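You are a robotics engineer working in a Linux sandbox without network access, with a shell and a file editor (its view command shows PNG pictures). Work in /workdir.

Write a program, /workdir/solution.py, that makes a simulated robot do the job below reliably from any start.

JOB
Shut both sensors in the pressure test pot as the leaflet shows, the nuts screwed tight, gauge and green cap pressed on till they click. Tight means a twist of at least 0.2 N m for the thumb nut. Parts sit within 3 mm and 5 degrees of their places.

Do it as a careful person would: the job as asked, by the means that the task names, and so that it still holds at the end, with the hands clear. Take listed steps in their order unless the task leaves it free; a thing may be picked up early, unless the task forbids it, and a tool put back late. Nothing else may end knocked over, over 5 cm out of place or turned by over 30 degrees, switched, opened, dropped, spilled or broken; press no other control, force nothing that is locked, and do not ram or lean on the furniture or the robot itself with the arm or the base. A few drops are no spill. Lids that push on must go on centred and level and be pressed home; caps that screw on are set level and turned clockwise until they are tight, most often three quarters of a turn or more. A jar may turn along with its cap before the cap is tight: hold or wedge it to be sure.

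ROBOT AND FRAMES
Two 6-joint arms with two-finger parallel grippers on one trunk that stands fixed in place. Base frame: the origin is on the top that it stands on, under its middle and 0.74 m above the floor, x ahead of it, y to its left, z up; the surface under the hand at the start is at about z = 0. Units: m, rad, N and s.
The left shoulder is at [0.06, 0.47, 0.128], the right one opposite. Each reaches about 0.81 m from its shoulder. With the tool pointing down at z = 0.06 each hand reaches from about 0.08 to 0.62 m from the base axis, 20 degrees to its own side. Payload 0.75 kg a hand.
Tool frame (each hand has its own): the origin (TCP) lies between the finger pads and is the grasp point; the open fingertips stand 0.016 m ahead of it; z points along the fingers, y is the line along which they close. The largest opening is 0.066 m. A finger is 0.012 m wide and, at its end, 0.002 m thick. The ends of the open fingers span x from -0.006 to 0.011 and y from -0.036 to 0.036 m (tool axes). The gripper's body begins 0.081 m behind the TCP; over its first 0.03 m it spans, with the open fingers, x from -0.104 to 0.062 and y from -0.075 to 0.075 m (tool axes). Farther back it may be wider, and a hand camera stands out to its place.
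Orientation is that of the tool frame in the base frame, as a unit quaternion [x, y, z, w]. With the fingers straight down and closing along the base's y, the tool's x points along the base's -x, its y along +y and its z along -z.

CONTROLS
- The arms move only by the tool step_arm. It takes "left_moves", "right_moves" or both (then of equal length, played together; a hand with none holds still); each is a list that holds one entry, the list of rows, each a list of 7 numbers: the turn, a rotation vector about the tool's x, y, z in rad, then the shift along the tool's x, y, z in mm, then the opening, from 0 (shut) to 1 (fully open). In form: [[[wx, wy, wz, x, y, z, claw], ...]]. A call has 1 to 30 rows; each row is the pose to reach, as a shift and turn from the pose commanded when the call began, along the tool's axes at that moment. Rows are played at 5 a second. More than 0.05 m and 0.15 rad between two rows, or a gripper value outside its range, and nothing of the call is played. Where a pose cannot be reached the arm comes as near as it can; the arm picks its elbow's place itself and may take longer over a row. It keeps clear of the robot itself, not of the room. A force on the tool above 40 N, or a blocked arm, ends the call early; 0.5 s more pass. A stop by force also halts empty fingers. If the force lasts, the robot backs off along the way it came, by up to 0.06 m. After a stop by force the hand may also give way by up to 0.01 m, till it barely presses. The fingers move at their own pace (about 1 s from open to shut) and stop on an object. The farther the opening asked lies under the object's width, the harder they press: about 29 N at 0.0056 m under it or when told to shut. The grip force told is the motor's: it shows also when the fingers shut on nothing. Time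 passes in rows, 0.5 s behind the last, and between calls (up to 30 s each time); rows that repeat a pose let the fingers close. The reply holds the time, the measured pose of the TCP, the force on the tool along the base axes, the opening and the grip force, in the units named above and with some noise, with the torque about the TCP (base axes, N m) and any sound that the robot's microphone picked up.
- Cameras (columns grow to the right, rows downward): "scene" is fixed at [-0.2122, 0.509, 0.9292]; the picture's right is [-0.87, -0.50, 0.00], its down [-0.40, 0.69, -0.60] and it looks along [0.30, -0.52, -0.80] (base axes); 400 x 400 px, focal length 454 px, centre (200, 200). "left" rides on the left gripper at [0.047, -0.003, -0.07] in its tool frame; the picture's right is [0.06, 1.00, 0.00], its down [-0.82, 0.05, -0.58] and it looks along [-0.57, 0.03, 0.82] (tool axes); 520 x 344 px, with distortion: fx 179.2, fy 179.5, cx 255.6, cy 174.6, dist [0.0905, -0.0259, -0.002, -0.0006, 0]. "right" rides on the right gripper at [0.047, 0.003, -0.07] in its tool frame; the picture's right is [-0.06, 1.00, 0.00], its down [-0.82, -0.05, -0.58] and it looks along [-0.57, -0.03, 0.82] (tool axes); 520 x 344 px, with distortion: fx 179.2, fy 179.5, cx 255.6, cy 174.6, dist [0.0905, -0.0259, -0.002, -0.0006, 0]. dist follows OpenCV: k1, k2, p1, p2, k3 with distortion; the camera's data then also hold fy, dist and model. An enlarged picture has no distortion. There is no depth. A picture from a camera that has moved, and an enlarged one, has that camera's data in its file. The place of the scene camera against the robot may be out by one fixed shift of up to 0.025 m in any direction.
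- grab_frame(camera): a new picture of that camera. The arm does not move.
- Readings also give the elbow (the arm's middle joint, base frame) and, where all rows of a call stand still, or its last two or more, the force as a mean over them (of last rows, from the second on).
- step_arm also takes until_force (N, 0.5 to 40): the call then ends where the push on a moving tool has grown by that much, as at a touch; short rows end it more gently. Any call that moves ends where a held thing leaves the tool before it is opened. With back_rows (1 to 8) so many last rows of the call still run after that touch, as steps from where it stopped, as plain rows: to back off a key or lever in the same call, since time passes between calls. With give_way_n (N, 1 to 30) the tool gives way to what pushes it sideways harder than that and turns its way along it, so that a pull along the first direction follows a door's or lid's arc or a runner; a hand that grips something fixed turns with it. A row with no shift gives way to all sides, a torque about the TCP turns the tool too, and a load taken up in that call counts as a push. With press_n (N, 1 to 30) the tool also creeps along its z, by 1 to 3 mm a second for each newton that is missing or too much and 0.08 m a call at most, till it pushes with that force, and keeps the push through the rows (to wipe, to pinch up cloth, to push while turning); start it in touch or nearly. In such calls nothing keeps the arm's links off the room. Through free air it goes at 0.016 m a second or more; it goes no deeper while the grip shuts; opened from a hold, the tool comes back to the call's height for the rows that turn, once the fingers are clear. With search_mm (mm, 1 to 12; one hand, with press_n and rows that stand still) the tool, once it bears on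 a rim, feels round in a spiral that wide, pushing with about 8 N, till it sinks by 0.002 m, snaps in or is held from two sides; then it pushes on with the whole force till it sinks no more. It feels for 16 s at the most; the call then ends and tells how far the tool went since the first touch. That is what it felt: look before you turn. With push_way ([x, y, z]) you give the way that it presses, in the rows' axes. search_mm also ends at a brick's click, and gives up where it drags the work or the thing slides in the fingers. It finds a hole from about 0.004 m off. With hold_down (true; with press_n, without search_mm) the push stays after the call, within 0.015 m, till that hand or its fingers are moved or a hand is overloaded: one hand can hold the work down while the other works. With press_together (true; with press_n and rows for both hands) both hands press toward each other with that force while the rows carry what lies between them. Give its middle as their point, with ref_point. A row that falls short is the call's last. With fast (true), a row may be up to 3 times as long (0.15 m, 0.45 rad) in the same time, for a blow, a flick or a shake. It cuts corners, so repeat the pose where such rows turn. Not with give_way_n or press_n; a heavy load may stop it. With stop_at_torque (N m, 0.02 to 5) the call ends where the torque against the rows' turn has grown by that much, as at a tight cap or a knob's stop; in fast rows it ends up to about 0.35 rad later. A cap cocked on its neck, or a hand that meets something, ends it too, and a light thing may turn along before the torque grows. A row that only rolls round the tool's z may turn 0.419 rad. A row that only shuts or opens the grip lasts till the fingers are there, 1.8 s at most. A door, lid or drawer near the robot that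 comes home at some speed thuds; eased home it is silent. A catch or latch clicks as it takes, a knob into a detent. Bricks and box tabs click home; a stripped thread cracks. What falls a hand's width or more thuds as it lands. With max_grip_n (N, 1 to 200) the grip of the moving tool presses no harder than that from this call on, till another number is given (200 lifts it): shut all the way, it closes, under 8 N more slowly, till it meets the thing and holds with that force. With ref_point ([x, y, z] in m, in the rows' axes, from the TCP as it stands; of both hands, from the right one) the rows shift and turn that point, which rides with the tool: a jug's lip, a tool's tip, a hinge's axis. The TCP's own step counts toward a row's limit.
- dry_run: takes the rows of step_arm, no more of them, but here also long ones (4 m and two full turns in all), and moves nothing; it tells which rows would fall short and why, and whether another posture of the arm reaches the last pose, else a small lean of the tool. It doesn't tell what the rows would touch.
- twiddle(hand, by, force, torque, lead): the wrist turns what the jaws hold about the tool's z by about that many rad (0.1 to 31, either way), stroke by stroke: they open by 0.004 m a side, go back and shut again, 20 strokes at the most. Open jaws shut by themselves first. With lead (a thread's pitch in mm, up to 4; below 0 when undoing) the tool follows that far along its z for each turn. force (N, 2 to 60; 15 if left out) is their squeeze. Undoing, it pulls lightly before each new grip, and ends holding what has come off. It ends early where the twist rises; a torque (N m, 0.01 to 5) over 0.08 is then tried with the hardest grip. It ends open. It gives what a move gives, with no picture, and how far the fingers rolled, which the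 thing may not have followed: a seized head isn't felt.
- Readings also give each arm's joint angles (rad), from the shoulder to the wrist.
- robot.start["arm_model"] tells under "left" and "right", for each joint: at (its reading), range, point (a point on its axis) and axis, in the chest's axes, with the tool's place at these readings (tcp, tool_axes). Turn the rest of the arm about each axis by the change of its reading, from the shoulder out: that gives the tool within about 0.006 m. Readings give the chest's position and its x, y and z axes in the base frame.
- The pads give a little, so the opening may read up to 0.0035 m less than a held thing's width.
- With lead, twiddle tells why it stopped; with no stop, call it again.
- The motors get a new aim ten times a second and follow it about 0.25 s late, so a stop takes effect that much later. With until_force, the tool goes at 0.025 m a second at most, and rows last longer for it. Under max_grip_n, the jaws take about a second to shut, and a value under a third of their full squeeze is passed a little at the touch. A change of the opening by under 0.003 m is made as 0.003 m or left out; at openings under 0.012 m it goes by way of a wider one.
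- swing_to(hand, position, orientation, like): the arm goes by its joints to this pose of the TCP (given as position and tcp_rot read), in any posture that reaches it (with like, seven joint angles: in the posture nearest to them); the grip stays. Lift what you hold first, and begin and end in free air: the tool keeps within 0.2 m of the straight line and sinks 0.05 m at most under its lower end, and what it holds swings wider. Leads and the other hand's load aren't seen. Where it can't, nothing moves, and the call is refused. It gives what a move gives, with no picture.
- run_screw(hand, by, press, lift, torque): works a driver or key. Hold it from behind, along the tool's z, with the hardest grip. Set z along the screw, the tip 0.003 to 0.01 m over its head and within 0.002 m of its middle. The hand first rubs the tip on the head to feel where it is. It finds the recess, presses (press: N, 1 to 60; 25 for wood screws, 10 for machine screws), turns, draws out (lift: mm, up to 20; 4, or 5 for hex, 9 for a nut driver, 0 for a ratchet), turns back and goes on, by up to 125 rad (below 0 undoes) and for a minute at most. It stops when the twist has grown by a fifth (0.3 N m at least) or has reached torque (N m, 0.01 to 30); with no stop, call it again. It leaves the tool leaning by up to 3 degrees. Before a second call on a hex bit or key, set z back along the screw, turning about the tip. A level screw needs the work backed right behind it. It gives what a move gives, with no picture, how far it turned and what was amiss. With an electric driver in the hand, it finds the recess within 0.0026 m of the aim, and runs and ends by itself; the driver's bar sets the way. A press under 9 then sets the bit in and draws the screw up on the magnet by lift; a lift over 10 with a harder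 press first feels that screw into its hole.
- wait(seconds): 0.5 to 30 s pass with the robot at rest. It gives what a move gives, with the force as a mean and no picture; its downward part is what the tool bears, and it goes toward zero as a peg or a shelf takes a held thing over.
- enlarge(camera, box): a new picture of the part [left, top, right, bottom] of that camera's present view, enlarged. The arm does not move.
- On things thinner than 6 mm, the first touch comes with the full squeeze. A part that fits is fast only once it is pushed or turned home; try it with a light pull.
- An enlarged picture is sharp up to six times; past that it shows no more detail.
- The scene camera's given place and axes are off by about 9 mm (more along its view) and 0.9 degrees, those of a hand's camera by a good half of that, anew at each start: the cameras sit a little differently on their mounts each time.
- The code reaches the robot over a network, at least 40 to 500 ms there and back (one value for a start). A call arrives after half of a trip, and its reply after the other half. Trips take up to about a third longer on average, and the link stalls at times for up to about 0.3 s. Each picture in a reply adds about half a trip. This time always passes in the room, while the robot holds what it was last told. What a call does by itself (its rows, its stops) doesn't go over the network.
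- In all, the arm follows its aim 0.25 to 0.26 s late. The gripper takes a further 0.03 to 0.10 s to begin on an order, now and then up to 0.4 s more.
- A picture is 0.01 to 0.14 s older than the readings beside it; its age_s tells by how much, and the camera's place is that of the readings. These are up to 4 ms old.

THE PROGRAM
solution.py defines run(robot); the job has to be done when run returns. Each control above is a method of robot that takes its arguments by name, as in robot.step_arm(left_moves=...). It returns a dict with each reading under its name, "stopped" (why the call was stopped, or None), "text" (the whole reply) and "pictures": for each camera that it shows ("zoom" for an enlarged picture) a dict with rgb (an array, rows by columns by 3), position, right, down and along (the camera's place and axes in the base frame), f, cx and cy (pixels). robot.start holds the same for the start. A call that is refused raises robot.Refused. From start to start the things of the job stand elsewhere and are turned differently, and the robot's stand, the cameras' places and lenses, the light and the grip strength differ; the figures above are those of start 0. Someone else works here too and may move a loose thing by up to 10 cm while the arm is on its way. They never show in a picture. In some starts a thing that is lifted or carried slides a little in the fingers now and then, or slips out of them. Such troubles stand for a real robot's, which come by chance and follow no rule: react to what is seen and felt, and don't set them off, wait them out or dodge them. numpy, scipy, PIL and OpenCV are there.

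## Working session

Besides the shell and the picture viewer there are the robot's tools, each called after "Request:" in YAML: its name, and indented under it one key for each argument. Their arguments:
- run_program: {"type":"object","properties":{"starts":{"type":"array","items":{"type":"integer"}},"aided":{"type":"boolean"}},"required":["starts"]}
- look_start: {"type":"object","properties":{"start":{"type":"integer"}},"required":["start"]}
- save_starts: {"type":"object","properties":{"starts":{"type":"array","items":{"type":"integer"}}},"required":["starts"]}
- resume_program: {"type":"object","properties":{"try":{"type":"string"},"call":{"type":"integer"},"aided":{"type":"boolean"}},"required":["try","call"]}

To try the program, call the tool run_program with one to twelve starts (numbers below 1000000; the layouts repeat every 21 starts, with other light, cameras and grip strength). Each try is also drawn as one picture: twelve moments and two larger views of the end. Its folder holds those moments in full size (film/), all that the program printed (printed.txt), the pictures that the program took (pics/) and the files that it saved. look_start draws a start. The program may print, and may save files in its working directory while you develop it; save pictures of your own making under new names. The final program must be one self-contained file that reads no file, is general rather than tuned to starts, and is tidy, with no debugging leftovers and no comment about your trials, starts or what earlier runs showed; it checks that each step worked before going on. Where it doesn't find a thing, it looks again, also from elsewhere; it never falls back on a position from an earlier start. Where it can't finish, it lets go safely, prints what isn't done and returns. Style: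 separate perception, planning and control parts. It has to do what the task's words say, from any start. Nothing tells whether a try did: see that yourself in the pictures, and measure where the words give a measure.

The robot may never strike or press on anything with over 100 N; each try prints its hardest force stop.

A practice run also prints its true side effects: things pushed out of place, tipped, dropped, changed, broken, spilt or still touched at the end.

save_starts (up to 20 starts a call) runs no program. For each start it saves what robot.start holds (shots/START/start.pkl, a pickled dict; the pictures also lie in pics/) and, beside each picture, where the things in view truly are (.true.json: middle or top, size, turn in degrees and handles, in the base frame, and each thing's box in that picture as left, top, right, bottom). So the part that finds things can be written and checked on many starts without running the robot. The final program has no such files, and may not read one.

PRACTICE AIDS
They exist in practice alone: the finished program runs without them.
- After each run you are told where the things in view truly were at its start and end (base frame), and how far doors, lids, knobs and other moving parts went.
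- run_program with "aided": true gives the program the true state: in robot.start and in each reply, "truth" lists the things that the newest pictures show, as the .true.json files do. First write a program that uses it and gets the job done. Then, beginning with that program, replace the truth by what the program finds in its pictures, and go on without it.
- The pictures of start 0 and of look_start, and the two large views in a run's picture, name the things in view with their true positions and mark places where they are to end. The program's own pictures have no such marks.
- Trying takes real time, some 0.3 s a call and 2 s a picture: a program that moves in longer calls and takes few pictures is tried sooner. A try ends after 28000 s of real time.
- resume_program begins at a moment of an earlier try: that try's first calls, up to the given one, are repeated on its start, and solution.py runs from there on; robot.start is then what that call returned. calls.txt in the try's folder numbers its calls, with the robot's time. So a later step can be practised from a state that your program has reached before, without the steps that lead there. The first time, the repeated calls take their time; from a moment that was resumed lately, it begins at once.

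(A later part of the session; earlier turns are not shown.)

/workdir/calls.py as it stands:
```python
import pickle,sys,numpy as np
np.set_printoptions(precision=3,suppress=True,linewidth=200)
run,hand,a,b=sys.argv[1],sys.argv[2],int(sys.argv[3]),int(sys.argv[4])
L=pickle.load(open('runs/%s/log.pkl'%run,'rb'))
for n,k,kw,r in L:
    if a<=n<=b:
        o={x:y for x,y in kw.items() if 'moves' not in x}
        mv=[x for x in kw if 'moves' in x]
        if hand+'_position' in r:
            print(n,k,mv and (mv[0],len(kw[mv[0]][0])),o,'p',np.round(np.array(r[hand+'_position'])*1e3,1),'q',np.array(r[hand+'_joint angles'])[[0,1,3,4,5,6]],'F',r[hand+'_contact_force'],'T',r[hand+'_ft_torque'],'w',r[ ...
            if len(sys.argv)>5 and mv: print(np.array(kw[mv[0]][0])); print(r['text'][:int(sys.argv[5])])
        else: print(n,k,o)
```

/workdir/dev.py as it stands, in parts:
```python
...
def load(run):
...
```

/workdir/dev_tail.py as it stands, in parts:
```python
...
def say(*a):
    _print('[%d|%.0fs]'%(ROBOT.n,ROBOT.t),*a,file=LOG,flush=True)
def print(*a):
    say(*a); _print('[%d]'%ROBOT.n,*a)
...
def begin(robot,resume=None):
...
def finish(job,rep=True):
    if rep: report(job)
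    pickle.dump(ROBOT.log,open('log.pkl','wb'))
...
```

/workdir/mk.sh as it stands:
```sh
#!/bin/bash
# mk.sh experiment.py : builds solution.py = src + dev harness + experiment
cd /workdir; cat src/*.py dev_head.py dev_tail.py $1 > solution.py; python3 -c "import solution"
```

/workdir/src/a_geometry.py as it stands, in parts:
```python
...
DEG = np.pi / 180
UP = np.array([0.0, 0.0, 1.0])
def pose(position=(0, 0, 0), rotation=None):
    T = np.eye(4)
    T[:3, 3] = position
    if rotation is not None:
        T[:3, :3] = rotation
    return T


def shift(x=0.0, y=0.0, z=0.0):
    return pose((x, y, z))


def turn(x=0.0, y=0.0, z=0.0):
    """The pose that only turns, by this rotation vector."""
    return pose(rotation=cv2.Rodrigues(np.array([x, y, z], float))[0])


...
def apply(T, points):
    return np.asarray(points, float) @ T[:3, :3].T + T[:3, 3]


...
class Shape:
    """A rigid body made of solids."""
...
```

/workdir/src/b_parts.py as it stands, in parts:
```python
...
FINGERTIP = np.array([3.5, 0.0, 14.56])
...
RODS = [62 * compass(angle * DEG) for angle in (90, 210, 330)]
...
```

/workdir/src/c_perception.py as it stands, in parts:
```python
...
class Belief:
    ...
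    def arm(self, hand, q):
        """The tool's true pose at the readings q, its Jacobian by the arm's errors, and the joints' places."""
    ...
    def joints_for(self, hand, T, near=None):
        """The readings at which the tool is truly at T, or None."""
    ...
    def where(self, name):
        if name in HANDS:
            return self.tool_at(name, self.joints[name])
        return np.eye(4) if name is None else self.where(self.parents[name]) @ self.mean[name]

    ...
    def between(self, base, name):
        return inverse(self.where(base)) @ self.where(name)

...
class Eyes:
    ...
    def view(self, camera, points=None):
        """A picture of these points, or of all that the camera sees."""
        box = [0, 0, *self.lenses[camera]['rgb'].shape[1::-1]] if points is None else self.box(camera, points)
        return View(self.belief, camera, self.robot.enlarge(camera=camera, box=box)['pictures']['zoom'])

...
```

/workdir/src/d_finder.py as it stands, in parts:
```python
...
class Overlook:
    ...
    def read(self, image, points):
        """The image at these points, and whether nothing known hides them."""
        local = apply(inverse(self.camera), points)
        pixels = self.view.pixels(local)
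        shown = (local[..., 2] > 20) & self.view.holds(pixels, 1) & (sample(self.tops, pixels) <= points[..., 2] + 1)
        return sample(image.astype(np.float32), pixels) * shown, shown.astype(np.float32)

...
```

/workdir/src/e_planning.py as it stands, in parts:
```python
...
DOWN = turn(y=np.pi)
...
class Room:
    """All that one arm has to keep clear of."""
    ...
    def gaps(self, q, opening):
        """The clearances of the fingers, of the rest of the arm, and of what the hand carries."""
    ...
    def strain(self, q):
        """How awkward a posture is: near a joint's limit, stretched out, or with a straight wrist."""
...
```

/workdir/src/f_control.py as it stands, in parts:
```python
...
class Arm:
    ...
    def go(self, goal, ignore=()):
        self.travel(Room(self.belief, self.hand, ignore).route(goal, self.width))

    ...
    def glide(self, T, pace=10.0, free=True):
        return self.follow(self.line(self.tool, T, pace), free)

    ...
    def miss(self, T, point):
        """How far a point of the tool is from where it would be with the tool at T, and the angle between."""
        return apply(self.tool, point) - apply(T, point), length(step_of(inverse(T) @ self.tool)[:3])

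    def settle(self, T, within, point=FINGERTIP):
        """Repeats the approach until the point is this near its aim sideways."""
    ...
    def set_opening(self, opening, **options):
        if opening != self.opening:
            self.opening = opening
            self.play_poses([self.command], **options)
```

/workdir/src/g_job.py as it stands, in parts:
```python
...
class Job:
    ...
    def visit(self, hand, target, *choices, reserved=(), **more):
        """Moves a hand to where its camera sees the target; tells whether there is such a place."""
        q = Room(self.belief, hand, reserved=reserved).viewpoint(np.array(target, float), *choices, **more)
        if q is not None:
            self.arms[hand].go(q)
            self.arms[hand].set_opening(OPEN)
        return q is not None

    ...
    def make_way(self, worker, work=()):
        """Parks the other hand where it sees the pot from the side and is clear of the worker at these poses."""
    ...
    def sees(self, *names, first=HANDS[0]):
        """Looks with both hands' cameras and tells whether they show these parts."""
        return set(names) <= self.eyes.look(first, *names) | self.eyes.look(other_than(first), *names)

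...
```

```bash
cd /workdir && for s in 2 6 8; do echo == $s; grep -v '\]   look\|votes\|stock\|errors\|\]    left\|\]    right\|peck\|inspect\|stroke' runs/039_start$s/log.txt | cut -c1-170 | grep -v 'CHECKPOINT [01]' | tail -100 | grep -v '=====\|held' | cut -c1-150 | tail -50; done 2>&1 | head -130
```

```text
== 2
[88|179s] DONE? cradle [-0.46 -0.09 -0.68] tilt 0.3 yaw 0.1 truth {'centre': [0.222, -0.005, 0.036], 'yaw': 92.0, 'tilt': 0, 'foot_top_z': [0.026, 0.0
[91|192s] pick sensor 1 right at [  46.21 -137.69   70.08] lean 15 q [ 1.61 -0.1   2.25 -0.    0.72 -0.03]
[121|239s] release sensor 1 [ 0.93 -0.96  0.43] F [-1.9, -4.0, -3.2]
[125|243s] DONE? sensor 1 [ 0.98 -0.47 -0.49] tilt 0.8 yaw 0.0 truth {'centre': [0.231, -0.005, 0.067], 'yaw': -88.0, 'tilt': 0, 'foot_top_z': [0.033,
[126|248s] pick sensor 2 right at [   8.57 -137.32   69.57] lean 0 q [ 1.72  0.06  2.04 -0.01  1.03 -0.71]
[151|293s] release sensor 2 [-1.12 -0.1  -0.28] F [0.1, 2.9, -0.2]
[155|297s] DONE? sensor 2 [ 0.07  1.19 -0.03] tilt 2.1 yaw 0.3 truth {'centre': [0.212, -0.004, 0.067], 'yaw': -88.0, 'tilt': 0, 'foot_top_z': [0.033,
[157|306s] pick barrel left at [229.18 337.83  87.2 ] lean 0 q [ 0.65 -0.37  2.43  0.02  1.06  2.47]
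[183|362s] release barrel [-0.47  0.49  0.28] F [-0.8, 1.4, -3.5]
[187|366s] DONE? barrel [-0.94  0.28 -0.46] tilt 0.1 yaw 150.0 truth {'centre': [0.222, -0.004, 0.065], 'yaw': -26.0, 'tilt': 0, 'foot_top_z': [0.02, 
[188|370s] pick upper seal left at [191.99 188.75  16.95] lean 0 q [1.12 0.09 2.22 0.03 0.8  2.41]
[212|414s] release upper seal [-0.2   1.07  4.25] F [-0.1, 0.7, 0.6]
[216|418s] DONE? upper seal [-0.26  0.93  0.04] tilt 0.3 yaw 75.0 truth {'centre': [0.222, -0.005, 0.109], 'yaw': -91.0, 'tilt': 0, 'foot_top_z': [0.1
[219|429s] pick lid right at [ 194.86 -212.86   33.24] lean 0 q [ 1.09  0.    2.26 -0.01  0.87  2.09]
[245|471s] release lid [-0.35 -0.17  0.18] F [2.2, 5.3, -1.7]
[249|475s] DONE? lid [-0.33 -0.12  0.02] tilt 0.2 yaw 119.7 truth {'centre': [0.221, -0.005, 0.126], 'yaw': -88.0, 'tilt': 0, 'foot_top_z': [0.108, 0.
[250|478s] pick nut 1 right at [  25.25 -299.49   18.3 ] lean 15 q [ 1.73 -0.12  2.52  0.04  1.    0.11]
[274|520s] release nut 1 [0.06 0.53 7.33] F [-2.1, -10.6, -10.6]
[278|524s] DONE? nut 1 [0.1  0.63 5.96] tilt 0.1 yaw -165.0 truth {'centre': [0.283, -0.003, 0.134], 'yaw': 39.0, 'tilt': 0, 'foot_top_z': [0.127, 0.1
[328|616s] DONE? nut 1 [-0.06  0.68  0.79] tilt 1.0 yaw -165.0 truth {'centre': [0.285, -0.005, 0.129], 'yaw': -3.0, 'tilt': 0, 'foot_top_z': [0.122, 
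[329|619s] pick nut 2 right at [ 114.86 -345.08   16.27] lean 30 q [ 1.22 -0.02  2.5  -0.06  1.17 -0.07]
[354|664s] release nut 2 [ 0.04 -0.37  5.98] F [-0.2, 7.3, 4.9]
[358|668s] DONE? nut 2 [ 0.25 -0.28  5.94] tilt 1.7 yaw -150.0 truth {'centre': [0.191, 0.046, 0.134], 'yaw': 22.0, 'tilt': 0, 'foot_top_z': [0.127, 0
[409|767s] DONE? nut 2 [0.42 0.01 0.97] tilt 2.8 yaw -150.0 truth {'centre': [0.184, 0.043, 0.129], 'yaw': 43.0, 'tilt': 0, 'foot_top_z': [0.122, 0.13
[410|770s] pick nut 3 right at [ 334.34 -311.51   19.14] lean 0 q [ 0.53  0.11  2.18 -0.01  0.84 -1.84]
[435|814s] release nut 3 [0.43 0.31 6.07] F [1.0, 5.6, 2.5]
[439|818s] DONE? nut 3 [0.54 0.36 6.1 ] tilt 0.3 yaw 90.0 truth {'centre': [0.193, -0.064, 0.134], 'yaw': -109.0, 'tilt': 0, 'foot_top_z': [0.127, 0.1
[488|912s] DONE? nut 3 [0.54 0.45 1.07] tilt 0.7 yaw 90.0 truth {'centre': [0.192, -0.064, 0.129], 'yaw': -158.0, 'tilt': 0, 'foot_top_z': [0.122, 0.1
[521|986s] DONE? nut 1 [-0.43  0.63 -0.08] tilt 0.7 yaw -165.0 truth {'centre': [0.282, -0.007, 0.128], 'yaw': -66.0, 'tilt': 0, 'foot_top_z': [0.121,
[549|1046s] DONE? nut 2 [-0.   -0.01  0.39] tilt 1.9 yaw -150.0 truth {'centre': [0.186, 0.044, 0.128], 'yaw': 23.0, 'tilt': 0, 'foot_top_z': [0.121, 
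[577|1101s] DONE? nut 3 [ 0.02 -0.21  0.14] tilt 1.2 yaw 90.0 truth {'centre': [0.185, -0.061, 0.128], 'yaw': -129.0, 'tilt': 0, 'foot_top_z': [0.121,
[589|1121s] DONE? nut 1 [-0.28  0.25 -0.12] tilt 0.4 yaw -165.0 truth {'centre': [0.279, -0.008, 0.128], 'yaw': -69.0, 'tilt': 0, 'foot_top_z': [0.121
[601|1138s] DONE? nut 2 [-2.88  0.18 -0.69] tilt 0.8 yaw -150.0 truth {'centre': [0.186, 0.046, 0.128], 'yaw': 8.0, 'tilt': 0, 'foot_top_z': [0.121, 0
[613|1157s] DONE? nut 3 [ 0.03 -0.29  0.14] tilt 1.4 yaw 90.0 truth {'centre': [0.185, -0.061, 0.128], 'yaw': -140.0, 'tilt': 0, 'foot_top_z': [0.121,
[616|1169s] pick gauge right at [  32.19 -214.89   44.73] lean 15 q [ 1.83 -0.22  2.5  -0.3   0.71  1.05]
[640|1205s]   push 8 [array([0.52, 0.26, 0.55])] miss [ 0.26 -0.52  0.55] 0.19 deg F [2.8, 8.3, 19.4] 
[641|1207s] HEARD snap
[641|1207s]   push 13 [array([ 0.49,  0.3 , -0.23])] miss [ 0.29 -0.49 -0.23] 0.39 deg F [3.7, 8.2, 18.2] snap
[642|1208s]   push 12 [array([ 0.43,  0.32, -0.24])] miss [ 0.31 -0.43 -0.24] 0.40 deg F [5.0, 11.4, 21.3] snap
[643|1210s] release gauge [ 0.48  0.55 -0.27] F [1.1, 7.6, 1.9]
[647|1214s] DONE? gauge [-1.02  0.82 -0.05] tilt 0.8 yaw 105.1 truth {'centre': [0.217, -0.007, 0.153], 'yaw': -83.0, 'tilt': 0, 'foot_top_z': [0.132,
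[648|1218s] pick cap right at [ 101.08 -309.99   17.96] lean 25 q [ 1.49 -0.03  2.47 -0.17  1.11 -0.25]
[673|1260s]   push 8 [array([ 1.14, -0.44,  0.67])] miss [-0.46 -1.14 -3.77] 1.50 deg F [4.1, 8.6, 9.3] 
[674|1262s] HEARD snap
[674|1262s]   push 13 [array([ 0.61, -0.46, -0.41])] miss [-0.47 -0.61 -0.41] 2.06 deg F [5.3, 9.8, 21.4] snap
[675|1263s]   push 12 [array([ 0.75, -0.72, -0.74])] miss [-0.72 -0.75 -0.74] 2.32 deg F [5.8, 9.1, 17.8] snap
[676|1264s] release cap [ 0.82 -0.33 -0.84] F [0.7, 1.7, -3.9]
[680|1268s] DONE? cap [ 0.48 -0.21 -0.66] tilt 0.7 yaw -165.0 truth {'centre': [0.125, -0.007, 0.031], 'yaw': 6.0, 'tilt': 0, 'foot_top_z': [0.024, 0.
[683|1275s] Trouble: the right hand has no clear way
[683|1275s] The pot is shut.
== 6
[40|92s] recover lower seal believed [ 64.81 172.61   8.9 ] None truth [([0.072, 0.172, 0.012], 0)]
[48|111s] pick lower seal left at [ 76.63 220.76  24.8 ] lean 10 q [ 1.37 -0.04  2.38  0.24  0.86 -2.15]
[63|139s] release lower seal [-150.35 -132.3    -5.08] F [-1.1, 1.1, -0.2]
[65|142s] Trouble: the lower seal has to be gripped anew
[65|142s] recover lower seal believed [ 64.58 173.17   8.48] None truth [([0.072, 0.173, 0.012], 0)]
[73|162s] pick lower seal left at [ 75.91 221.34  24.85] lean 10 q [ 1.37 -0.04  2.38  0.24  0.86 -2.15]
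[100|214s] release lower seal [-0.12 -0.25  7.53] F [-0.2, 1.0, -2.1]
[104|217s] DONE? lower seal [-0.34 -0.63 -1.  ] tilt 0.8 yaw 90.0 truth {'centre': [0.196, 0.016, 0.017], 'yaw': -100.0, 'tilt': 0, 'foot_top_z': [0.0
[104|217s] CHECKPOINT 20
[105|221s] pick cradle left at [ 92.8  292.51  24.36] lean 15 q [ 1.54 -0.15  2.52 -0.13  0.97 -0.47]
[120|248s] release cradle [-286.21 -121.99  -24.79] F [1.4, 0.9, 0.5]
[122|252s] Trouble: the cradle has to be gripped anew
[122|252s] recover cradle believed [ 80.76 308.66   0.24] None truth [([0.089, 0.307, 0.01], 0)]
[130|266s] pick cradle left at [ 92.87 293.06  24.13] lean 15 q [ 1.54 -0.15  2.52 -0.13  0.97 -0.47]
[154|309s] release cradle [ 0.33 -0.17 -0.02] F [-0.6, 1.4, -0.6]
[158|313s] DONE? cradle [ 0.17 -0.29 -0.56] tilt 0.1 yaw -179.9 truth {'centre': [0.196, 0.016, 0.036], 'yaw': -93.0, 'tilt': 0, 'foot_top_z': [0.026,
[160|321s] pick sensor 1 right at [  62.67 -193.73   70.15] lean 15 q [ 1.67 -0.25  2.42 -0.23  0.73  0.73]
[183|357s] release sensor 1 [ 0.72 -0.68 -0.37] F [-1.1, -3.5, -1.6]
[187|362s] DONE? sensor 1 [ 0.59 -0.69 -0.36] tilt 0.2 yaw 0.0 truth {'centre': [0.205, 0.015, 0.067], 'yaw': -93.0, 'tilt': 0, 'foot_top_z': [0.033, 
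[188|366s] pick sensor 2 right at [  32.46 -173.16   69.82] lean 0 q [ 1.67 -0.06  2.19 -0.01  0.96 -0.21]
[219|417s] release sensor 2 [0.77 0.38 0.89] F [-2.2, -7.2, -4.0]
[223|422s] DONE? sensor 2 [ 0.57  0.71 -0.23] tilt 0.5 yaw -0.1 truth {'centre': [0.187, 0.016, 0.067], 'yaw': -93.0, 'tilt': 0, 'foot_top_z': [0.033,
[225|429s] pick barrel left at [232.89 376.44  86.58] lean 0 q [ 0.48 -0.43  2.47  0.04  1.07  0.25]
[249|469s] release barrel [ 0.35 -0.86 -0.28] F [2.1, -3.6, 0.6]
[253|474s] DONE? barrel [ 0.35 -0.91 -0.28] tilt 0.2 yaw 90.0 truth {'centre': [0.195, 0.015, 0.065], 'yaw': -119.0, 'tilt': 0, 'foot_top_z': [0.02, 0
[254|478s] pick upper seal left at [174.27 200.69  17.32] lean 0 q [1.15 0.05 2.28 0.05 0.78 2.5 ]
[279|518s] release upper seal [-0.01  0.02  3.94] F [0.7, -2.0, 4.7]
[283|522s] DONE? upper seal [ 0.45 -0.41  0.19] tilt 0.3 yaw 75.0 truth {'centre': [0.195, 0.015, 0.109], 'yaw': -88.0, 'tilt': 0, 'foot_top_z': [0.10
[286|534s] pick lid right at [ 219.28 -217.17   31.98] lean 15 q [ 0.85 -0.02  2.33  0.34  0.73  1.65]
[314|581s] release lid [ 0.28  0.17 -0.3 ] F [2.6, 6.8, 0.8]
[318|585s] DONE? lid [ 0.15  0.04 -0.03] tilt 0.3 yaw 119.8 truth {'centre': [0.196, 0.016, 0.126], 'yaw': -93.0, 'tilt': 0, 'foot_top_z': [0.108, 0.1
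[319|589s] pick nut 1 right at [ 289.9  -352.57   18.26] lean 15 q [ 0.27 -0.04  2.43  0.36  0.75  1.27]
[344|629s] release nut 1 [0.05 0.34 5.66] F [-2.6, -3.8, -2.1]
[348|634s] DONE? nut 1 [0.22 0.5  5.53] tilt 0.4 yaw 90.0 truth {'centre': [0.258, 0.013, 0.134], 'yaw': -131.0, 'tilt': 0, 'foot_top_z': [0.127, 0.14
[399|736s] DONE? nut 1 [0.01 0.45 0.79] tilt 0.3 yaw 90.0 truth {'centre': [0.26, 0.01, 0.129], 'yaw': -156.0, 'tilt': 0, 'foot_top_z': [0.122, 0.137]
[400|739s] pick nut 2 right at [ 224.64 -369.58   20.13] lean 15 q [ 0.35 -0.14  2.53  0.23  0.89 -2.47]
[430|799s] release nut 2 [-0.17 -0.    5.96] F [-0.9, -3.5, -6.0]
[434|803s] DONE? nut 2 [0.13 0.34 5.91] tilt 1.1 yaw 30.0 truth {'centre': [0.171, 0.069, 0.134], 'yaw': -152.0, 'tilt': 0, 'foot_top_z': [0.127, 0.14
[435|806s] Trouble: the right hand cannot reach
[435|806s] recover nut 2 believed [163.67  69.89 126.78] base truth [([0.155, -0.332, 0.008], 0), ([0.171, 0.069, 0.134], 0), ([0.26, 0.01, 0.129], 0)
[440|811s] Trouble: the right hand cannot reach
[440|811s] recover nut 2 believed [163.84  69.83 126.78] base truth [([0.155, -0.332, 0.008], 0), ([0.171, 0.069, 0.134], 0), ([0.26, 0.01, 0.129], 0)
[445|816s] Trouble: the right hand cannot reach
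[445|816s] recover nut 2 believed [163.87  69.79 126.75] base truth [([0.155, -0.332, 0.008], 0), ([0.171, 0.069, 0.134], 0), ([0.26, 0.01, 0.129], 0)
[450|821s] Trouble: the right hand cannot reach
[450|821s] DONE? nut 2 [0.3  0.49 5.86] tilt 1.3 yaw 30.0 truth {'centre': [0.171, 0.069, 0.134], 'yaw': -152.0, 'tilt': 0, 'foot_top_z': [0.127, 0.14
[450|821s] Giving up: the right hand cannot reach
[450|821s] File "solution.py", line 2104, in _ File "solution.py", line 1645, in attempt File "solution.py", line 1935, in run_down File "solution.py"
[451|822s] Trouble: the left hand has no room where it has to go
[453|829s] Not done: 11 steps from run down nut 2
== 8
[234|427s] Trouble: the barrel is not down
[234|427s] recover barrel believed [154.76  -2.08  23.11] right truth [([0.159, 0.0, 0.068], 0)]
[254|454s] release barrel [0.46 0.09 0.04] F [-0.4, 0.1, 0.0]
[258|457s] DONE? barrel [ 0.32  0.15 -0.34] tilt 0.2 yaw -180.0 truth {'centre': [0.158, 0.0, 0.065], 'yaw': 48.0, 'tilt': 0, 'foot_top_z': [0.02, 0.1
[259|462s] pick upper seal right at [ 113.09 -184.63   17.41] lean 0 q [1.39 0.05 2.28 0.01 0.76 0.38]
[285|502s] release upper seal [-0.14 -2.26  4.07] F [3.4, 7.5, 6.0]
[289|506s] DONE? upper seal [ 0.38 -1.83  2.47] tilt 2.5 yaw -105.2 truth {'centre': [0.16, 0.0, 0.111], 'yaw': 93.0, 'tilt': 3, 'foot_top_z': [0.104,
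[291|512s] pick lid left at [ -0.55 192.34  33.33] lean 0 q [ 1.81  0.    2.28 -0.09  0.86 -2.21]
[321|561s] release lid [-0.76 -0.25  0.23] F [-0.7, 5.1, -7.3]
[325|564s] DONE? lid [-0.63 -0.17  0.08] tilt 0.2 yaw -0.3 truth {'centre': [0.159, -0.001, 0.126], 'yaw': 104.0, 'tilt': 0, 'foot_top_z': [0.108, 0.1
[326|567s] pick nut 1 left at [154.14 300.16  19.72] lean 0 q [ 1.08 -0.24  2.6  -0.08  0.78  0.78]
[355|616s] release nut 1 [-0.71  0.25  5.88] F [-1.0, 4.1, -2.9]
[359|619s] DONE? nut 1 [-0.58  0.21  5.63] tilt 0.9 yaw -105.0 truth {'centre': [0.098, -0.016, 0.134], 'yaw': 68.0, 'tilt': 0, 'foot_top_z': [0.127, 
[425|724s] DONE? nut 1 [-0.47  0.17  0.62] tilt 0.3 yaw -105.0 truth {'centre': [0.096, -0.014, 0.129], 'yaw': 97.0, 'tilt': 0, 'foot_top_z': [0.122, 
[426|727s] pick nut 2 left at [190.67 236.88  18.25] lean 15 q [ 0.88 -0.01  2.4   0.3   0.77  1.35]
[450|768s] Trouble: the nut 2 is not down
[450|768s] recover nut 2 believed [191.85 -49.63 129.68] left truth [([0.196, -0.046, 0.136], 15), ([0.096, -0.014, 0.129], 0), ([-0.08, 0.313, 0.008]
[467|788s] release nut 2 [-0.33 -0.33  6.78] F [2.8, -5.4, 0.7]
[471|791s] DONE? nut 2 [ 0.16 -0.28  5.62] tilt 1.4 yaw -75.0 truth {'centre': [0.199, -0.044, 0.134], 'yaw': 140.0, 'tilt': 0, 'foot_top_z': [0.127, 
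[523|882s] DONE? nut 2 [ 0.01 -0.23  0.86] tilt 1.7 yaw -75.0 truth {'centre': [0.21, -0.037, 0.129], 'yaw': 67.0, 'tilt': 0, 'foot_top_z': [0.122, 0.
[524|884s] pick nut 3 left at [-79.44 310.96  20.1 ] lean 0 q [ 2.31 -0.18  2.55 -0.08  0.77  1.48]
[551|933s] release nut 3 [-0.09  0.3   6.34] F [-1.1, -3.6, 0.5]
[555|936s] DONE? nut 3 [-0.21  0.21  6.08] tilt 1.0 yaw -105.0 truth {'centre': [0.177, 0.065, 0.134], 'yaw': 114.0, 'tilt': 0, 'foot_top_z': [0.127, 
[604|1026s] DONE? nut 3 [0.34 0.3  1.21] tilt 3.3 yaw -105.1 truth {'centre': [0.178, 0.066, 0.129], 'yaw': 66.0, 'tilt': 0, 'foot_top_z': [0.122, 0.1
[618|1061s]   settle 1.2 False tries 7 [ 0.13 -1.75  3.17] 0.36 deg
[641|1104s] DONE? nut 1 [-0.45  0.31 -0.39] tilt 0.5 yaw -105.0 truth {'centre': [0.105, -0.013, 0.128], 'yaw': 9.0, 'tilt': 0, 'foot_top_z': [0.121, 
[660|1143s] DONE? nut 2 [-0.07 -0.06  0.15] tilt 1.8 yaw -75.0 truth {'centre': [0.21, -0.036, 0.128], 'yaw': 138.0, 'tilt': 0, 'foot_top_z': [0.121, 
```

```bash
cd /workdir && grep CHECKP runs/039_start2/log.txt | head -3; ls runs/039_start2 | grep -v fit_ | head -40 | tr '\n' ' '; cat > x.py <<'EOF'
def run(robot):
    job=begin(robot,'/workdir/runs/039_start2/cp_21.pkl'); B=job.belief
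    try:
        hand='left'; arm=job.arms[hand]
        job.make_way(hand,[B.where('base')@shift(z=160)@DOWN])
        arm.set_opening(12.0)
        full_shape=B.parts['base']; sol=full_shape.solids
        for px,py in [(0,62),(0,72),(0,48),(16,62),(53,0),(53,15),(53,24),(40,0),(66,0),(-53,0),(-53,20),(-70,20),(-70,32),(24,40),(0,38)]:
            best=None
            for k,rod in enumerate(RODS):
                B.parts['base']=Shape(*[s for s in sol if not (isinstance(s,Round) and np.allclose(s.at,rod))])
                room=Room(B,hand,ignore=('right',))
                for yaw in np.radians(np.arange(0,360,20)):
                  for sg in (1,-1):
                    T=B.where('base')@pose(rod*(1,1,0))@shift(z=33)@turn(z=yaw)@DOWN@shift(-px,-py*sg,0)
                    q=B.joints_for(hand,T)
                    if q is None: continue
                    g=room.gaps(q,12.0)
                    c=room.strain(q)+max(0,10-g[1])+max(0,2-g[0])*3+0.3*np.abs(q-arm.joints).max()
                    if best is None or c<best[0]: best=(c,T,k,g,sg)
            B.parts['base']=full_shape
            c,T,k,g,sg=best
            say('probe',px,py*sg,'rod',k,'cost %.1f'%c,g)
            if c>4: continue
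            arm.go(arm.joints_for(shift(z=125)@T,afresh=True))
            job.sees('base',first=hand)
            arm.glide(shift(z=60)@T); arm.settle(shift(z=52)@T,1.0)
            z=52; rows=[]
            while z>0:
                z-=3
                arm.glide(shift(z=z)@T,3.0,free=False)
                p=apply(B.between(hand,'base'),RODS[k]+130*UP); F=arm.reply[hand+'_contact_force']; o,an=arm.miss(shift(z=z)@T,FINGERTIP)
                rows.append('%.0f:%.1f/%.0f/%.1f'%(130-33-z,-p[2],F[2],an/DEG))
                if F[2]>9 or o[2]>5 or an>2.5*DEG: break
            say('   rod top at',p,' '.join(rows[-7:]))
            arm.glide(shift(z=20)@arm.tool,free=False); arm.glide(shift(z=125)@T)
    except Exception: print(traceback.format_exc()[-400:])
    finish(job)
EOF
./mk.sh x.py
```

```text
[21|47s] CHECKPOINT 21
[55|116s] CHECKPOINT 20
[88|179s] CHECKPOINT 19
calls.txt cp_01.pkl cp_02.pkl cp_03.pkl cp_04.pkl cp_05.pkl cp_06.pkl cp_07.pkl cp_08.pkl cp_09.pkl cp_10.pkl cp_11.pkl cp_12.pkl cp_13.pkl cp_14.pkl cp_15.pkl cp_16.pkl cp_17.pkl cp_18.pkl cp_19.pkl cp_20.pkl cp_21.pkl film film.png log.pkl log.txt pics printed.txt solution.py 
```

Request:
resume_program:
  try: "039_start2"
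  call: 21
  aided: true

```text
start 2: the program ran to its end; ended at 694 s after 370 calls; force stops 0; side effects: none; picture: runs/040_start2/film.png
truly, at the start (base frame, m): test pot base middle [0.206, -0.005, 0.065], turned -88.0 degrees; lower seal middle [0.047, 0.154, 0.012], turned -71.0 degrees; sensor cradle middle [0.031, 0.311, 0.01], turned -103.0 degrees; finished sensor middle [0.013, -0.14, 0.038], turned -87.0 degrees; finished sensor middle [0.047, -0.138, 0.038], turned -87.0 degrees; clear barrel middle [0.187, 0.32, 0.045], turned -79.0 degrees; upper seal middle [0.242, 0.171, 0.004], turned -82.0 degrees; pot lid middle [0.194, -0.211, 0.018], turned -78.0 degrees; thumb nut middle [0.027, -0.307, 0.008], turned -69.0 degrees; thumb nut middle [0.114, -0.355, 0.008], turned -100.0 degrees; thumb nut middle [0.339, -0.315, 0.008], turned -113.0 degrees; pressure gauge middle [0.035, -0.215, 0.027], turned -87.0 degrees; inlet cap middle [0.106, -0.318, 0.007], turned -88.0 degrees; safety goggles middle [0.6, 0.54, 0.037], turned -76.0 degrees; leaflet middle [0.524, -0.048, 0.133], turned -100.0 degrees
truly, at the end (base frame, m): test pot base middle [0.206, -0.006, 0.065], turned -88.0 degrees; lower seal middle [0.047, 0.154, 0.012], turned -71.0 degrees; sensor cradle middle [0.031, 0.311, 0.01], turned -103.0 degrees; finished sensor middle [0.013, -0.14, 0.038], turned -87.0 degrees; finished sensor middle [0.047, -0.138, 0.038], turned -87.0 degrees; clear barrel middle [0.187, 0.32, 0.045], turned -79.0 degrees; upper seal middle [0.242, 0.171, 0.004], turned -82.0 degrees; pot lid middle [0.194, -0.211, 0.018], turned -78.0 degrees; thumb nut middle [0.027, -0.307, 0.008], turned -69.0 degrees; thumb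 nut middle [0.114, -0.355, 0.008], turned -100.0 degrees; thumb nut middle [0.339, -0.315, 0.008], turned -113.0 degrees; pressure gauge middle [0.035, -0.215, 0.027], turned -87.0 degrees; inlet cap middle [0.106, -0.318, 0.007], turned -88.0 degrees; sensor holder middle [0.032, -0.169, 0.008], turned -87.0 degrees; seal rest middle [0.047, 0.154, 0.005], turned -71.0 degrees; leaflet middle [0.524, -0.048, 0.133], turned -100.0 degrees
```

```bash
cd /workdir && grep -v '\]   look\|votes\|stock\|errors\|\]    left\|\]    right' runs/040_start2/log.txt | cut -c1-220
```

```text
[23|53s] probe 0 62 rod 1 cost 0.1 [17.26 40.   40.  ]
[42|84s]    rod top at [  0.73  62.43 -80.71] 69:69.8/-3/0.4 72:72.5/-3/0.2 75:75.1/-2/0.2 78:77.9/-1/0.2 81:79.5/-1/0.6 84:79.9/-1/0.9 87:80.7/4/0.9
[44|89s] probe 0 72 rod 1 cost 0.1 [17.46 33.61 40.  ]
[66|125s]    rod top at [  0.74  72.   -80.87] 69:68.9/-0/0.1 72:73.8/0/0.2 75:77.6/-1/0.3 78:77.8/-0/0.2 81:80.5/-0/0.3 84:80.8/2/0.8 87:80.9/2/0.9
[68|130s] probe 0 -48 rod 1 cost 0.1 [ 4.04 16.48 40.  ]
[89|167s]    rod top at [  0.11 -47.48 -80.87] 69:68.6/-2/0.3 72:72.1/-2/0.2 75:73.9/-1/0.4 78:78.0/-1/0.3 81:80.8/-0/0.2 84:80.8/0/0.4 87:80.9/8/0.9
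[91|172s] probe 16 62 rod 1 cost 0.1 [17.62 17.41 40.  ]
[108|201s]    rod top at [ 17.78  62.16 -73.09] 63:61.2/0/0.4 66:67.3/-3/0.1 69:68.7/-1/0.5 72:72.8/0/0.1 75:73.0/-0/0.6 78:73.0/2/1.0 81:73.1/5/1.2
[110|206s] probe 53 0 rod 1 cost 0.3 [ 4.04 15.01 40.  ]
[128|238s]    rod top at [ 52.55  -0.69 -72.85] 60:60.0/-0/0.2 63:63.7/-0/0.1 66:65.3/-1/0.6 69:70.9/-2/0.1 72:72.2/-1/0.5 75:72.8/2/0.4 78:72.8/4/0.6
[130|243s] probe 53 15 rod 1 cost 0.1 [ 4.04 10.67 40.  ]
[158|289s]    rod top at [ 53.55  14.45 -98.71] 81:81.3/-1/0.2 84:84.0/-1/0.2 87:87.4/-2/0.3 90:91.4/-1/0.1 93:92.6/-1/0.3 96:97.2/-1/0.2 99:98.7/0/0.2
[160|294s] probe 53 24 rod 1 cost 0.1 [ 4.04 26.01 40.  ]
[183|331s]    rod top at [ 53.08  24.36 -98.92] 81:81.5/-3/0.3 84:84.2/-3/0.4 87:87.2/-0/0.3 90:91.6/-1/0.1 93:93.3/-2/0.1 96:97.0/-2/0.1 99:98.9/-0/0.3
[185|336s] probe 40 0 rod 1 cost 0.1 [ 3.55 20.27 40.  ]
[205|368s]    rod top at [ 39.45  -0.16 -83.39] 72:71.9/-1/0.3 75:76.1/-2/0.4 78:78.1/-1/0.1 81:83.0/-2/0.3 84:82.9/1/0.2 87:83.3/7/0.3 90:83.4/7/0.4
[207|374s] probe 66 0 rod 1 cost 0.3 [17.78 19.01 40.  ]
[230|412s]    rod top at [ 66.48  -0.17 -99.1 ] 81:81.2/-2/0.1 84:85.7/-1/0.1 87:85.5/-0/0.3 90:90.1/-0/0.0 93:93.3/-1/0.2 96:98.5/-2/0.3 99:99.1/-0/0.1
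[232|417s] probe -53 0 rod 1 cost 0.1 [ 5.67 15.01 40.  ]
[256|459s]    rod top at [-52.87   0.73 -97.57] 81:79.6/1/0.5 84:83.2/-1/0.3 87:85.7/0/0.5 90:90.4/-2/0.1 93:91.5/0/0.7 96:96.4/0/0.2 99:97.6/0/0.2
[258|464s] probe -53 20 rod 0 cost 0.1 [18.13 40.   40.  ]
[283|506s]    rod top at [-52.66  19.28 -98.88] 81:81.1/-3/0.1 84:84.0/-1/0.2 87:87.6/-2/0.2 90:90.8/-3/0.4 93:93.6/-1/0.4 96:95.3/-2/0.3 99:98.9/-2/0.3
[285|511s] probe -70 -20 rod 0 cost 0.1 [18.14 40.   40.  ]
[308|548s]    rod top at [-69.27 -19.71 -97.33] 81:80.4/0/0.3 84:84.0/1/0.2 87:85.0/-0/0.5 90:91.1/0/0.2 93:91.5/0/0.3 96:95.2/-2/0.3 99:97.3/-0/0.2
[310|553s] probe -70 -32 rod 0 cost 0.1 [18.13 40.   40.  ]
[334|592s]    rod top at [ -71.08  -30.72 -100.26] 81:81.9/-1/0.2 84:83.2/1/0.3 87:86.1/-2/0.1 90:90.1/-2/0.1 93:93.4/0/0.1 96:96.6/-1/0.1 99:100.3/-2/0.1
[336|597s] probe 24 40 rod 2 cost 0.1 [ 4.04 37.8  40.  ]
[363|643s]    rod top at [ 25.32  38.94 -92.41] 81:82.1/-0/0.3 84:84.8/0/0.2 87:87.6/1/0.3 90:91.7/0/0.3 93:92.4/3/0.3 96:92.4/4/0.7 99:92.4/6/0.9
[365|649s] probe 0 38 rod 2 cost 0.1 [ 4.04 24.08 40.  ]
[389|689s]    rod top at [  0.16  38.02 -81.69] 69:70.5/2/0.1 72:71.7/1/0.3 75:76.8/2/0.1 78:79.8/0/0.1 81:80.2/-0/0.1 84:81.8/2/0.4 87:81.7/5/0.8
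```

```bash
cd /workdir && ls runs/040_start2/pics | tail -40 | tr '\n' ' '; ls runs/040_start2/film | tr '\n' ' '
```

```text
164_zoom.json 164_zoom.png 165_zoom.json 165_zoom.png 197_zoom.json 197_zoom.png 198_zoom.json 198_zoom.png 225_zoom.json 225_zoom.png 226_zoom.json 226_zoom.png 249_zoom.json 249_zoom.png 250_zoom.json 250_zoom.png 276_zoom.json 276_zoom.png 277_zoom.json 277_zoom.png 304_zoom.json 304_zoom.png 305_zoom.json 305_zoom.png 332_zoom.json 332_zoom.png 333_zoom.json 333_zoom.png 359_zoom.json 359_zoom.png 360_zoom.json 360_zoom.png 386_zoom.json 386_zoom.png 387_zoom.json 387_zoom.png 417_zoom.json 417_zoom.png 418_zoom.json 418_zoom.png 00_0s.png 01_30s.png 02_68s.png 03_91s.png 04_130s.png 05_162s.png 06_227s.png 07_283s.png 08_394s.png 09_489s.png 10_638s.png 11_694s.png 
```

```bash
cd /workdir && python3 - <<'EOF'
s=open('x.py').read()
a=s.index("        for px,py in ["); b=s.index("\n",a)
s=s[:a]+"        for px,py in [(-16,62),(16,-62),(-16,-62),(7,62),(-7,62),(7,-62),(-7,-62),(16,45),(16,76),(-33,0),(-43,0),(-36,17),(47,-8),(47,8),(54,-15),(60,0),(33,0),(-25,-42),(25,-62)]:"+s[b:]
s=s.replace("for sg in (1,-1):","for sg in (1,):").replace("shift(z=52)@T,1.0","shift(z=37)@T,1.0").replace("z=52;","z=37;").replace("shift(z=60)@T","shift(z=45)@T").replace("z-=3","z-=4").replace("T,3.0,free","T,4.0,free")
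s=s.replace("        full_shape=","""        arm.go(arm.joints_for(B.where('base')@shift(z=200)@turn(z=np.pi/2+0.5)@DOWN,afresh=True))
        tgt=apply(arm.tool,(0,0,-70))
        for turns in ((0,),(30,),(-30,)):
            if job.visit('right',tgt,(190,220,250),(-5,5,15),turns=turns):
                v=job.eyes.view('right',tgt+np.array(list(itertools.product((-80,80),repeat=3))))
                pickle.dump((B.between('right camera','left'),v.f,v.centre,v.colour),open('side_%d.pkl'%turns[0],'wb')); say('side',turns)
        job.make_way(hand,[B.where('base')@shift(z=160)@DOWN])
        full_shape=""")
open('x.py','w').write(s)
EOF
./mk.sh x.py
```

```text
(no output)
```

Request:
resume_program:
  try: "039_start2"
  call: 21

```text
start 2: the program ran to its end; ended at 98 s after 16 calls; force stops 0; side effects: none; picture: runs/041_start2/film.png
truly, at the start (base frame, m): test pot base middle [0.206, -0.005, 0.065], turned -88.0 degrees; lower seal middle [0.047, 0.154, 0.012], turned -71.0 degrees; sensor cradle middle [0.031, 0.311, 0.01], turned -103.0 degrees; finished sensor middle [0.013, -0.14, 0.038], turned -87.0 degrees; finished sensor middle [0.047, -0.138, 0.038], turned -87.0 degrees; clear barrel middle [0.187, 0.32, 0.045], turned -79.0 degrees; upper seal middle [0.242, 0.171, 0.004], turned -82.0 degrees; pot lid middle [0.194, -0.211, 0.018], turned -78.0 degrees; thumb nut middle [0.027, -0.307, 0.008], turned -69.0 degrees; thumb nut middle [0.114, -0.355, 0.008], turned -100.0 degrees; thumb nut middle [0.339, -0.315, 0.008], turned -113.0 degrees; pressure gauge middle [0.035, -0.215, 0.027], turned -87.0 degrees; inlet cap middle [0.106, -0.318, 0.007], turned -88.0 degrees; safety goggles middle [0.6, 0.54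, 0.037], turned -76.0 degrees; leaflet middle [0.524, -0.048, 0.133], turned -100.0 degrees
truly, at the end (base frame, m): test pot base middle [0.206, -0.005, 0.065], turned -88.0 degrees; lower seal middle [0.047, 0.154, 0.012], turned -71.0 degrees; sensor cradle middle [0.031, 0.311, 0.01], turned -103.0 degrees; finished sensor middle [0.013, -0.14, 0.038], turned -87.0 degrees; finished sensor middle [0.047, -0.138, 0.038], turned -87.0 degrees; clear barrel middle [0.187, 0.32, 0.045], turned -79.0 degrees; upper seal middle [0.242, 0.171, 0.004], turned -82.0 degrees; pot lid middle [0.194, -0.211, 0.018], turned -78.0 degrees; thumb nut middle [0.027, -0.307, 0.008], turned -69.0 degrees; thumb nut middle [0.114, -0.355, 0.008], turned -100.0 degrees; thumb nut middle [0.339, -0.315, 0.008], turned -113.0 degrees; pressure gauge middle [0.035, -0.215, 0.027], turned -87.0 degrees; inlet cap middle [0.106, -0.318, 0.007], turned -88.0 degrees; sensor holder middle [0.032, -0.169, 0.008], turned -87.0 degrees; seal rest middle [0.047, 0.154, 0.005], turned -71.0 degrees; leaflet middle [0.524, -0.048, 0.133], turned -100.0 degrees
[37] a,**k: fn(orig,self,*a,**k))
                                         ~~^^^^^^^^^^^^^^^^^^
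  File "solution.py", line 2067, in _
    n=ROBOT.n; r=orig(self,T,within,*a,**k); o,an=self.miss(T,FINGERTIP)
                 ~~~~^^^^^^^^^^^^^^^^^^^^^^
  File "solution.py", line 1557, in settle
    raise Trouble('the %s hand meets something' % self.hand)
<run_path>.Trouble: the left hand meets something
```

```bash
cd /workdir && grep -v '\]   look\|votes\|stock\|errors\|\]    left\|\]    right' runs/041_start2/log.txt | cut -c1-220 | head; python3 calls.py runs/041_start2 left 30 37; ls runs/041_start2/*.pkl; python3 - <<'EOF'
import pickle,glob,cv2,numpy as np
ims=[]
for f in sorted(glob.glob('/workdir/runs/041_start2/side_*.pkl')):
    T,ff,c,col=pickle.load(open(f,'rb'))
    ims.append(cv2.resize((255*(np.clip(col,0,255)/255)**0.55).astype(np.uint8)[...,::-1],None,fx=1.3,fy=1.3))
cv2.imwrite('/workdir/v/a.png',np.hstack(ims))
EOF
```

```text
[26|61s] side (0,)
[28|68s] side (30,)
[31|79s] side (-30,)
[32|85s] probe -16 62 rod 2 cost 0.6 [15.96 25.09 40.  ]
[37|98s] a,**k: fn(orig,self,*a,**k))
                                         ~~^^^^^^^^^^^^^^^^^^
  File "solution.py", line 2067, in _
    n=ROBOT.n; r=orig(self,T,within,*a,**k); o,an=self.miss(T,FINGERTIP)
                 ~~~~^^^^^^^^^^^^^^^^^^^^^^
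  File "solution.py", line 1557, in settle
runs/041_start2/log.pkl
runs/041_start2/side_-30.pkl
runs/041_start2/side_0.pkl
runs/041_start2/side_30.pklTraceback (most recent call last):
  File "/workdir/calls.py", line 4, in <module>
    L=pickle.load(open('runs/%s/log.pkl'%run,'rb'))
                  ~~~~^^^^^^^^^^^^^^^^^^^^^^^^^^^^
FileNotFoundError: [Errno 2] No such file or directory: 'runs/runs/041_start2/log.pkl'
```

View /workdir/v/a.png

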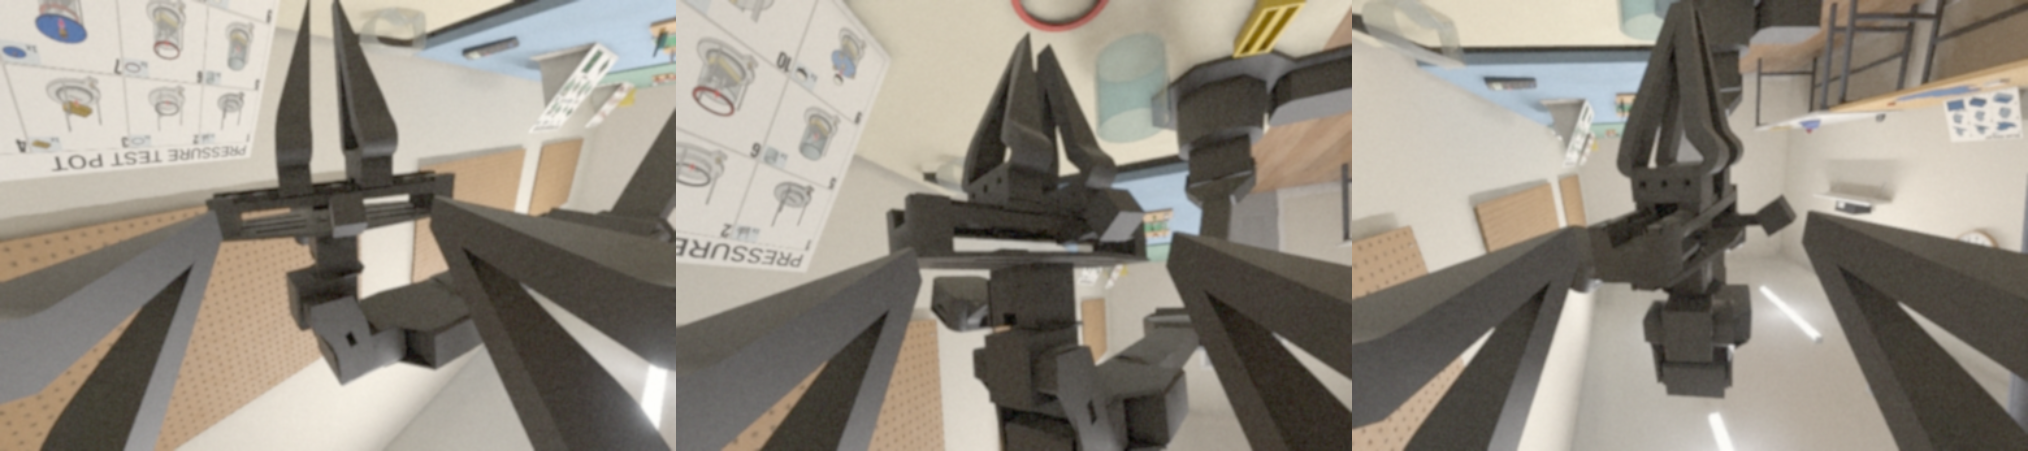

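```bash
cd /workdir && cat calls.py; python3 calls.py 041_start2 left 30 37
```

```text
import pickle,sys,numpy as np
np.set_printoptions(precision=3,suppress=True,linewidth=200)
run,hand,a,b=sys.argv[1],sys.argv[2],int(sys.argv[3]),int(sys.argv[4])
L=pickle.load(open('runs/%s/log.pkl'%run,'rb'))
for n,k,kw,r in L:
    if a<=n<=b:
        o={x:y for x,y in kw.items() if 'moves' not in x}
        mv=[x for x in kw if 'moves' in x]
        if hand+'_position' in r:
            print(n,k,mv and (mv[0],len(kw[mv[0]][0])),o,'p',np.round(np.array(r[hand+'_position'])*1e3,1),'q',np.array(r[hand+'_joint angles'])[[0,1,3,4,5,6]],'F',r[hand+'_contact_force'],'T',r[hand+'_ft_torque'],'w',r[hand+'_gripper_width'],(r.get('stopped') or '')[:60])
            if len(sys.argv)>5 and mv: print(np.array(kw[mv[0]][0])); print(r['text'][:int(sys.argv[5])])
        else: print(n,k,o)
30 step_arm ('right_moves', 15) {} p [218.2  -6.2 205. ] q [1.243 0.506 0.922 0.021 1.679 1.759] F [-0.3, 1.2, -0.2] T [-0.05, 0.03, 0.0] w 0.0124 
31 enlarge {'camera': 'right', 'box': [48, 0, 495, 296]}
32 step_arm ('right_moves', 25) {} p [218.1  -5.9 205.2] q [1.243 0.506 0.92  0.021 1.679 1.759] F [-1.6, 1.2, -0.4] T [-0.03, -0.02, 0.01] w 0.0124 
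33 step_arm ('left_moves', 29) {} p [127.3 -47.6 158.9] q [ 1.435  0.592  0.93   0.016  1.593 -0.112] F [0.5, 6.0, -4.5] T [-0.22, -0.05, 0.06] w 0.0124 
34 enlarge {'camera': 'left', 'box': [222, 0, 520, 197]}
35 enlarge {'camera': 'right', 'box': [161, 27, 376, 170]}
36 step_arm ('left_moves', 11) {} p [129.6 -50.1  95.7] q [ 1.431  0.595  1.136  0.019  1.354 -0.108] F [1.4, 6.0, 6.0] T [-1.5, 0.16, 0.07] w 0.0124 
37 step_arm ('left_moves', 7) {} p [129.6 -51.5  89.1] q [ 1.429  0.595  1.159  0.021  1.321 -0.11 ] F [2.2, 5.6, 9.6] T [-2.38, 0.19, 0.12] w 0.0124 
```

```bash
cd /workdir && python3 - <<'EOF'
s=open('x.py').read()
a=s.index("        arm.go(arm.joints_for(B.where('base')@shift(z=200)"); b=s.index("        full_shape=")
s=s[:a]+s[b:]
s=s.replace("room=Room(B,hand,ignore=('right',))","room=Room(B,hand)").replace("job.make_way(hand,[B.where('base')@shift(z=160)@DOWN])","job.make_way(hand,[B.where('base')@shift(z=h)@turn(z=a)@DOWN for a in range(6) for h in (60,160)])")
open('x.py','w').write(s)
EOF
./mk.sh x.py
```

```text
(no output)
```

Request:
resume_program:
  try: "039_start2"
  call: 21

```text
start 2: the program ran to its end; ended at 262 s after 111 calls; force stops 0; side effects: none; picture: runs/042_start2/film.png
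truly, at the start (base frame, m): test pot base middle [0.206, -0.005, 0.065], turned -88.0 degrees; lower seal middle [0.047, 0.154, 0.012], turned -71.0 degrees; sensor cradle middle [0.031, 0.311, 0.01], turned -103.0 degrees; finished sensor middle [0.013, -0.14, 0.038], turned -87.0 degrees; finished sensor middle [0.047, -0.138, 0.038], turned -87.0 degrees; clear barrel middle [0.187, 0.32, 0.045], turned -79.0 degrees; upper seal middle [0.242, 0.171, 0.004], turned -82.0 degrees; pot lid middle [0.194, -0.211, 0.018], turned -78.0 degrees; thumb nut middle [0.027, -0.307, 0.008], turned -69.0 degrees; thumb nut middle [0.114, -0.355, 0.008], turned -100.0 degrees; thumb nut middle [0.339, -0.315, 0.008], turned -113.0 degrees; pressure gauge middle [0.035, -0.215, 0.027], turned -87.0 degrees; inlet cap middle [0.106, -0.318, 0.007], turned -88.0 degrees; safety goggles middle [0.6, 0.54, 0.037], turned -76.0 degrees; leaflet middle [0.524, -0.048, 0.133], turned -100.0 degrees
truly, at the end (base frame, m): test pot base middle [0.206, -0.006, 0.065], turned -88.0 degrees; lower seal middle [0.047, 0.154, 0.012], turned -71.0 degrees; sensor cradle middle [0.031, 0.311, 0.01], turned -103.0 degrees; finished sensor middle [0.013, -0.14, 0.038], turned -87.0 degrees; finished sensor middle [0.047, -0.138, 0.038], turned -87.0 degrees; clear barrel middle [0.187, 0.32, 0.045], turned -79.0 degrees; upper seal middle [0.242, 0.171, 0.004], turned -82.0 degrees; pot lid middle [0.194, -0.211, 0.018], turned -78.0 degrees; thumb nut middle [0.027, -0.307, 0.008], turned -69.0 degrees; thumb nut middle [0.114, -0.355, 0.008], turned -100.0 degrees; thumb nut middle [0.339, -0.315, 0.008], turned -113.0 degrees; pressure gauge middle [0.035, -0.215, 0.027], turned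 -87.0 degrees; inlet cap middle [0.106, -0.318, 0.007], turned -88.0 degrees; sensor holder middle [0.032, -0.169, 0.008], turned -87.0 degrees; seal rest middle [0.047, 0.154, 0.005], turned -71.0 degrees; leaflet middle [0.524, -0.048, 0.133], turned -100.0 degrees
[132] ^^^^^^^^^^^^^^^^^^^^^^
  File "solution.py", line 1525, in go
    self.travel(Room(self.belief, self.hand, ignore).route(goal, self.width))
                ~~~~~~~~~~~~~~~~~~~~~~~~~~~~~~~~~~~~~~~~~~^^^^^^^^^^^^^^^^^^
  File "solution.py", line 1282, in route
    raise Trouble('the %s hand has no room where it has to go' % self.hand)
<run_path>.Trouble: the left hand has no room where it has to go
```

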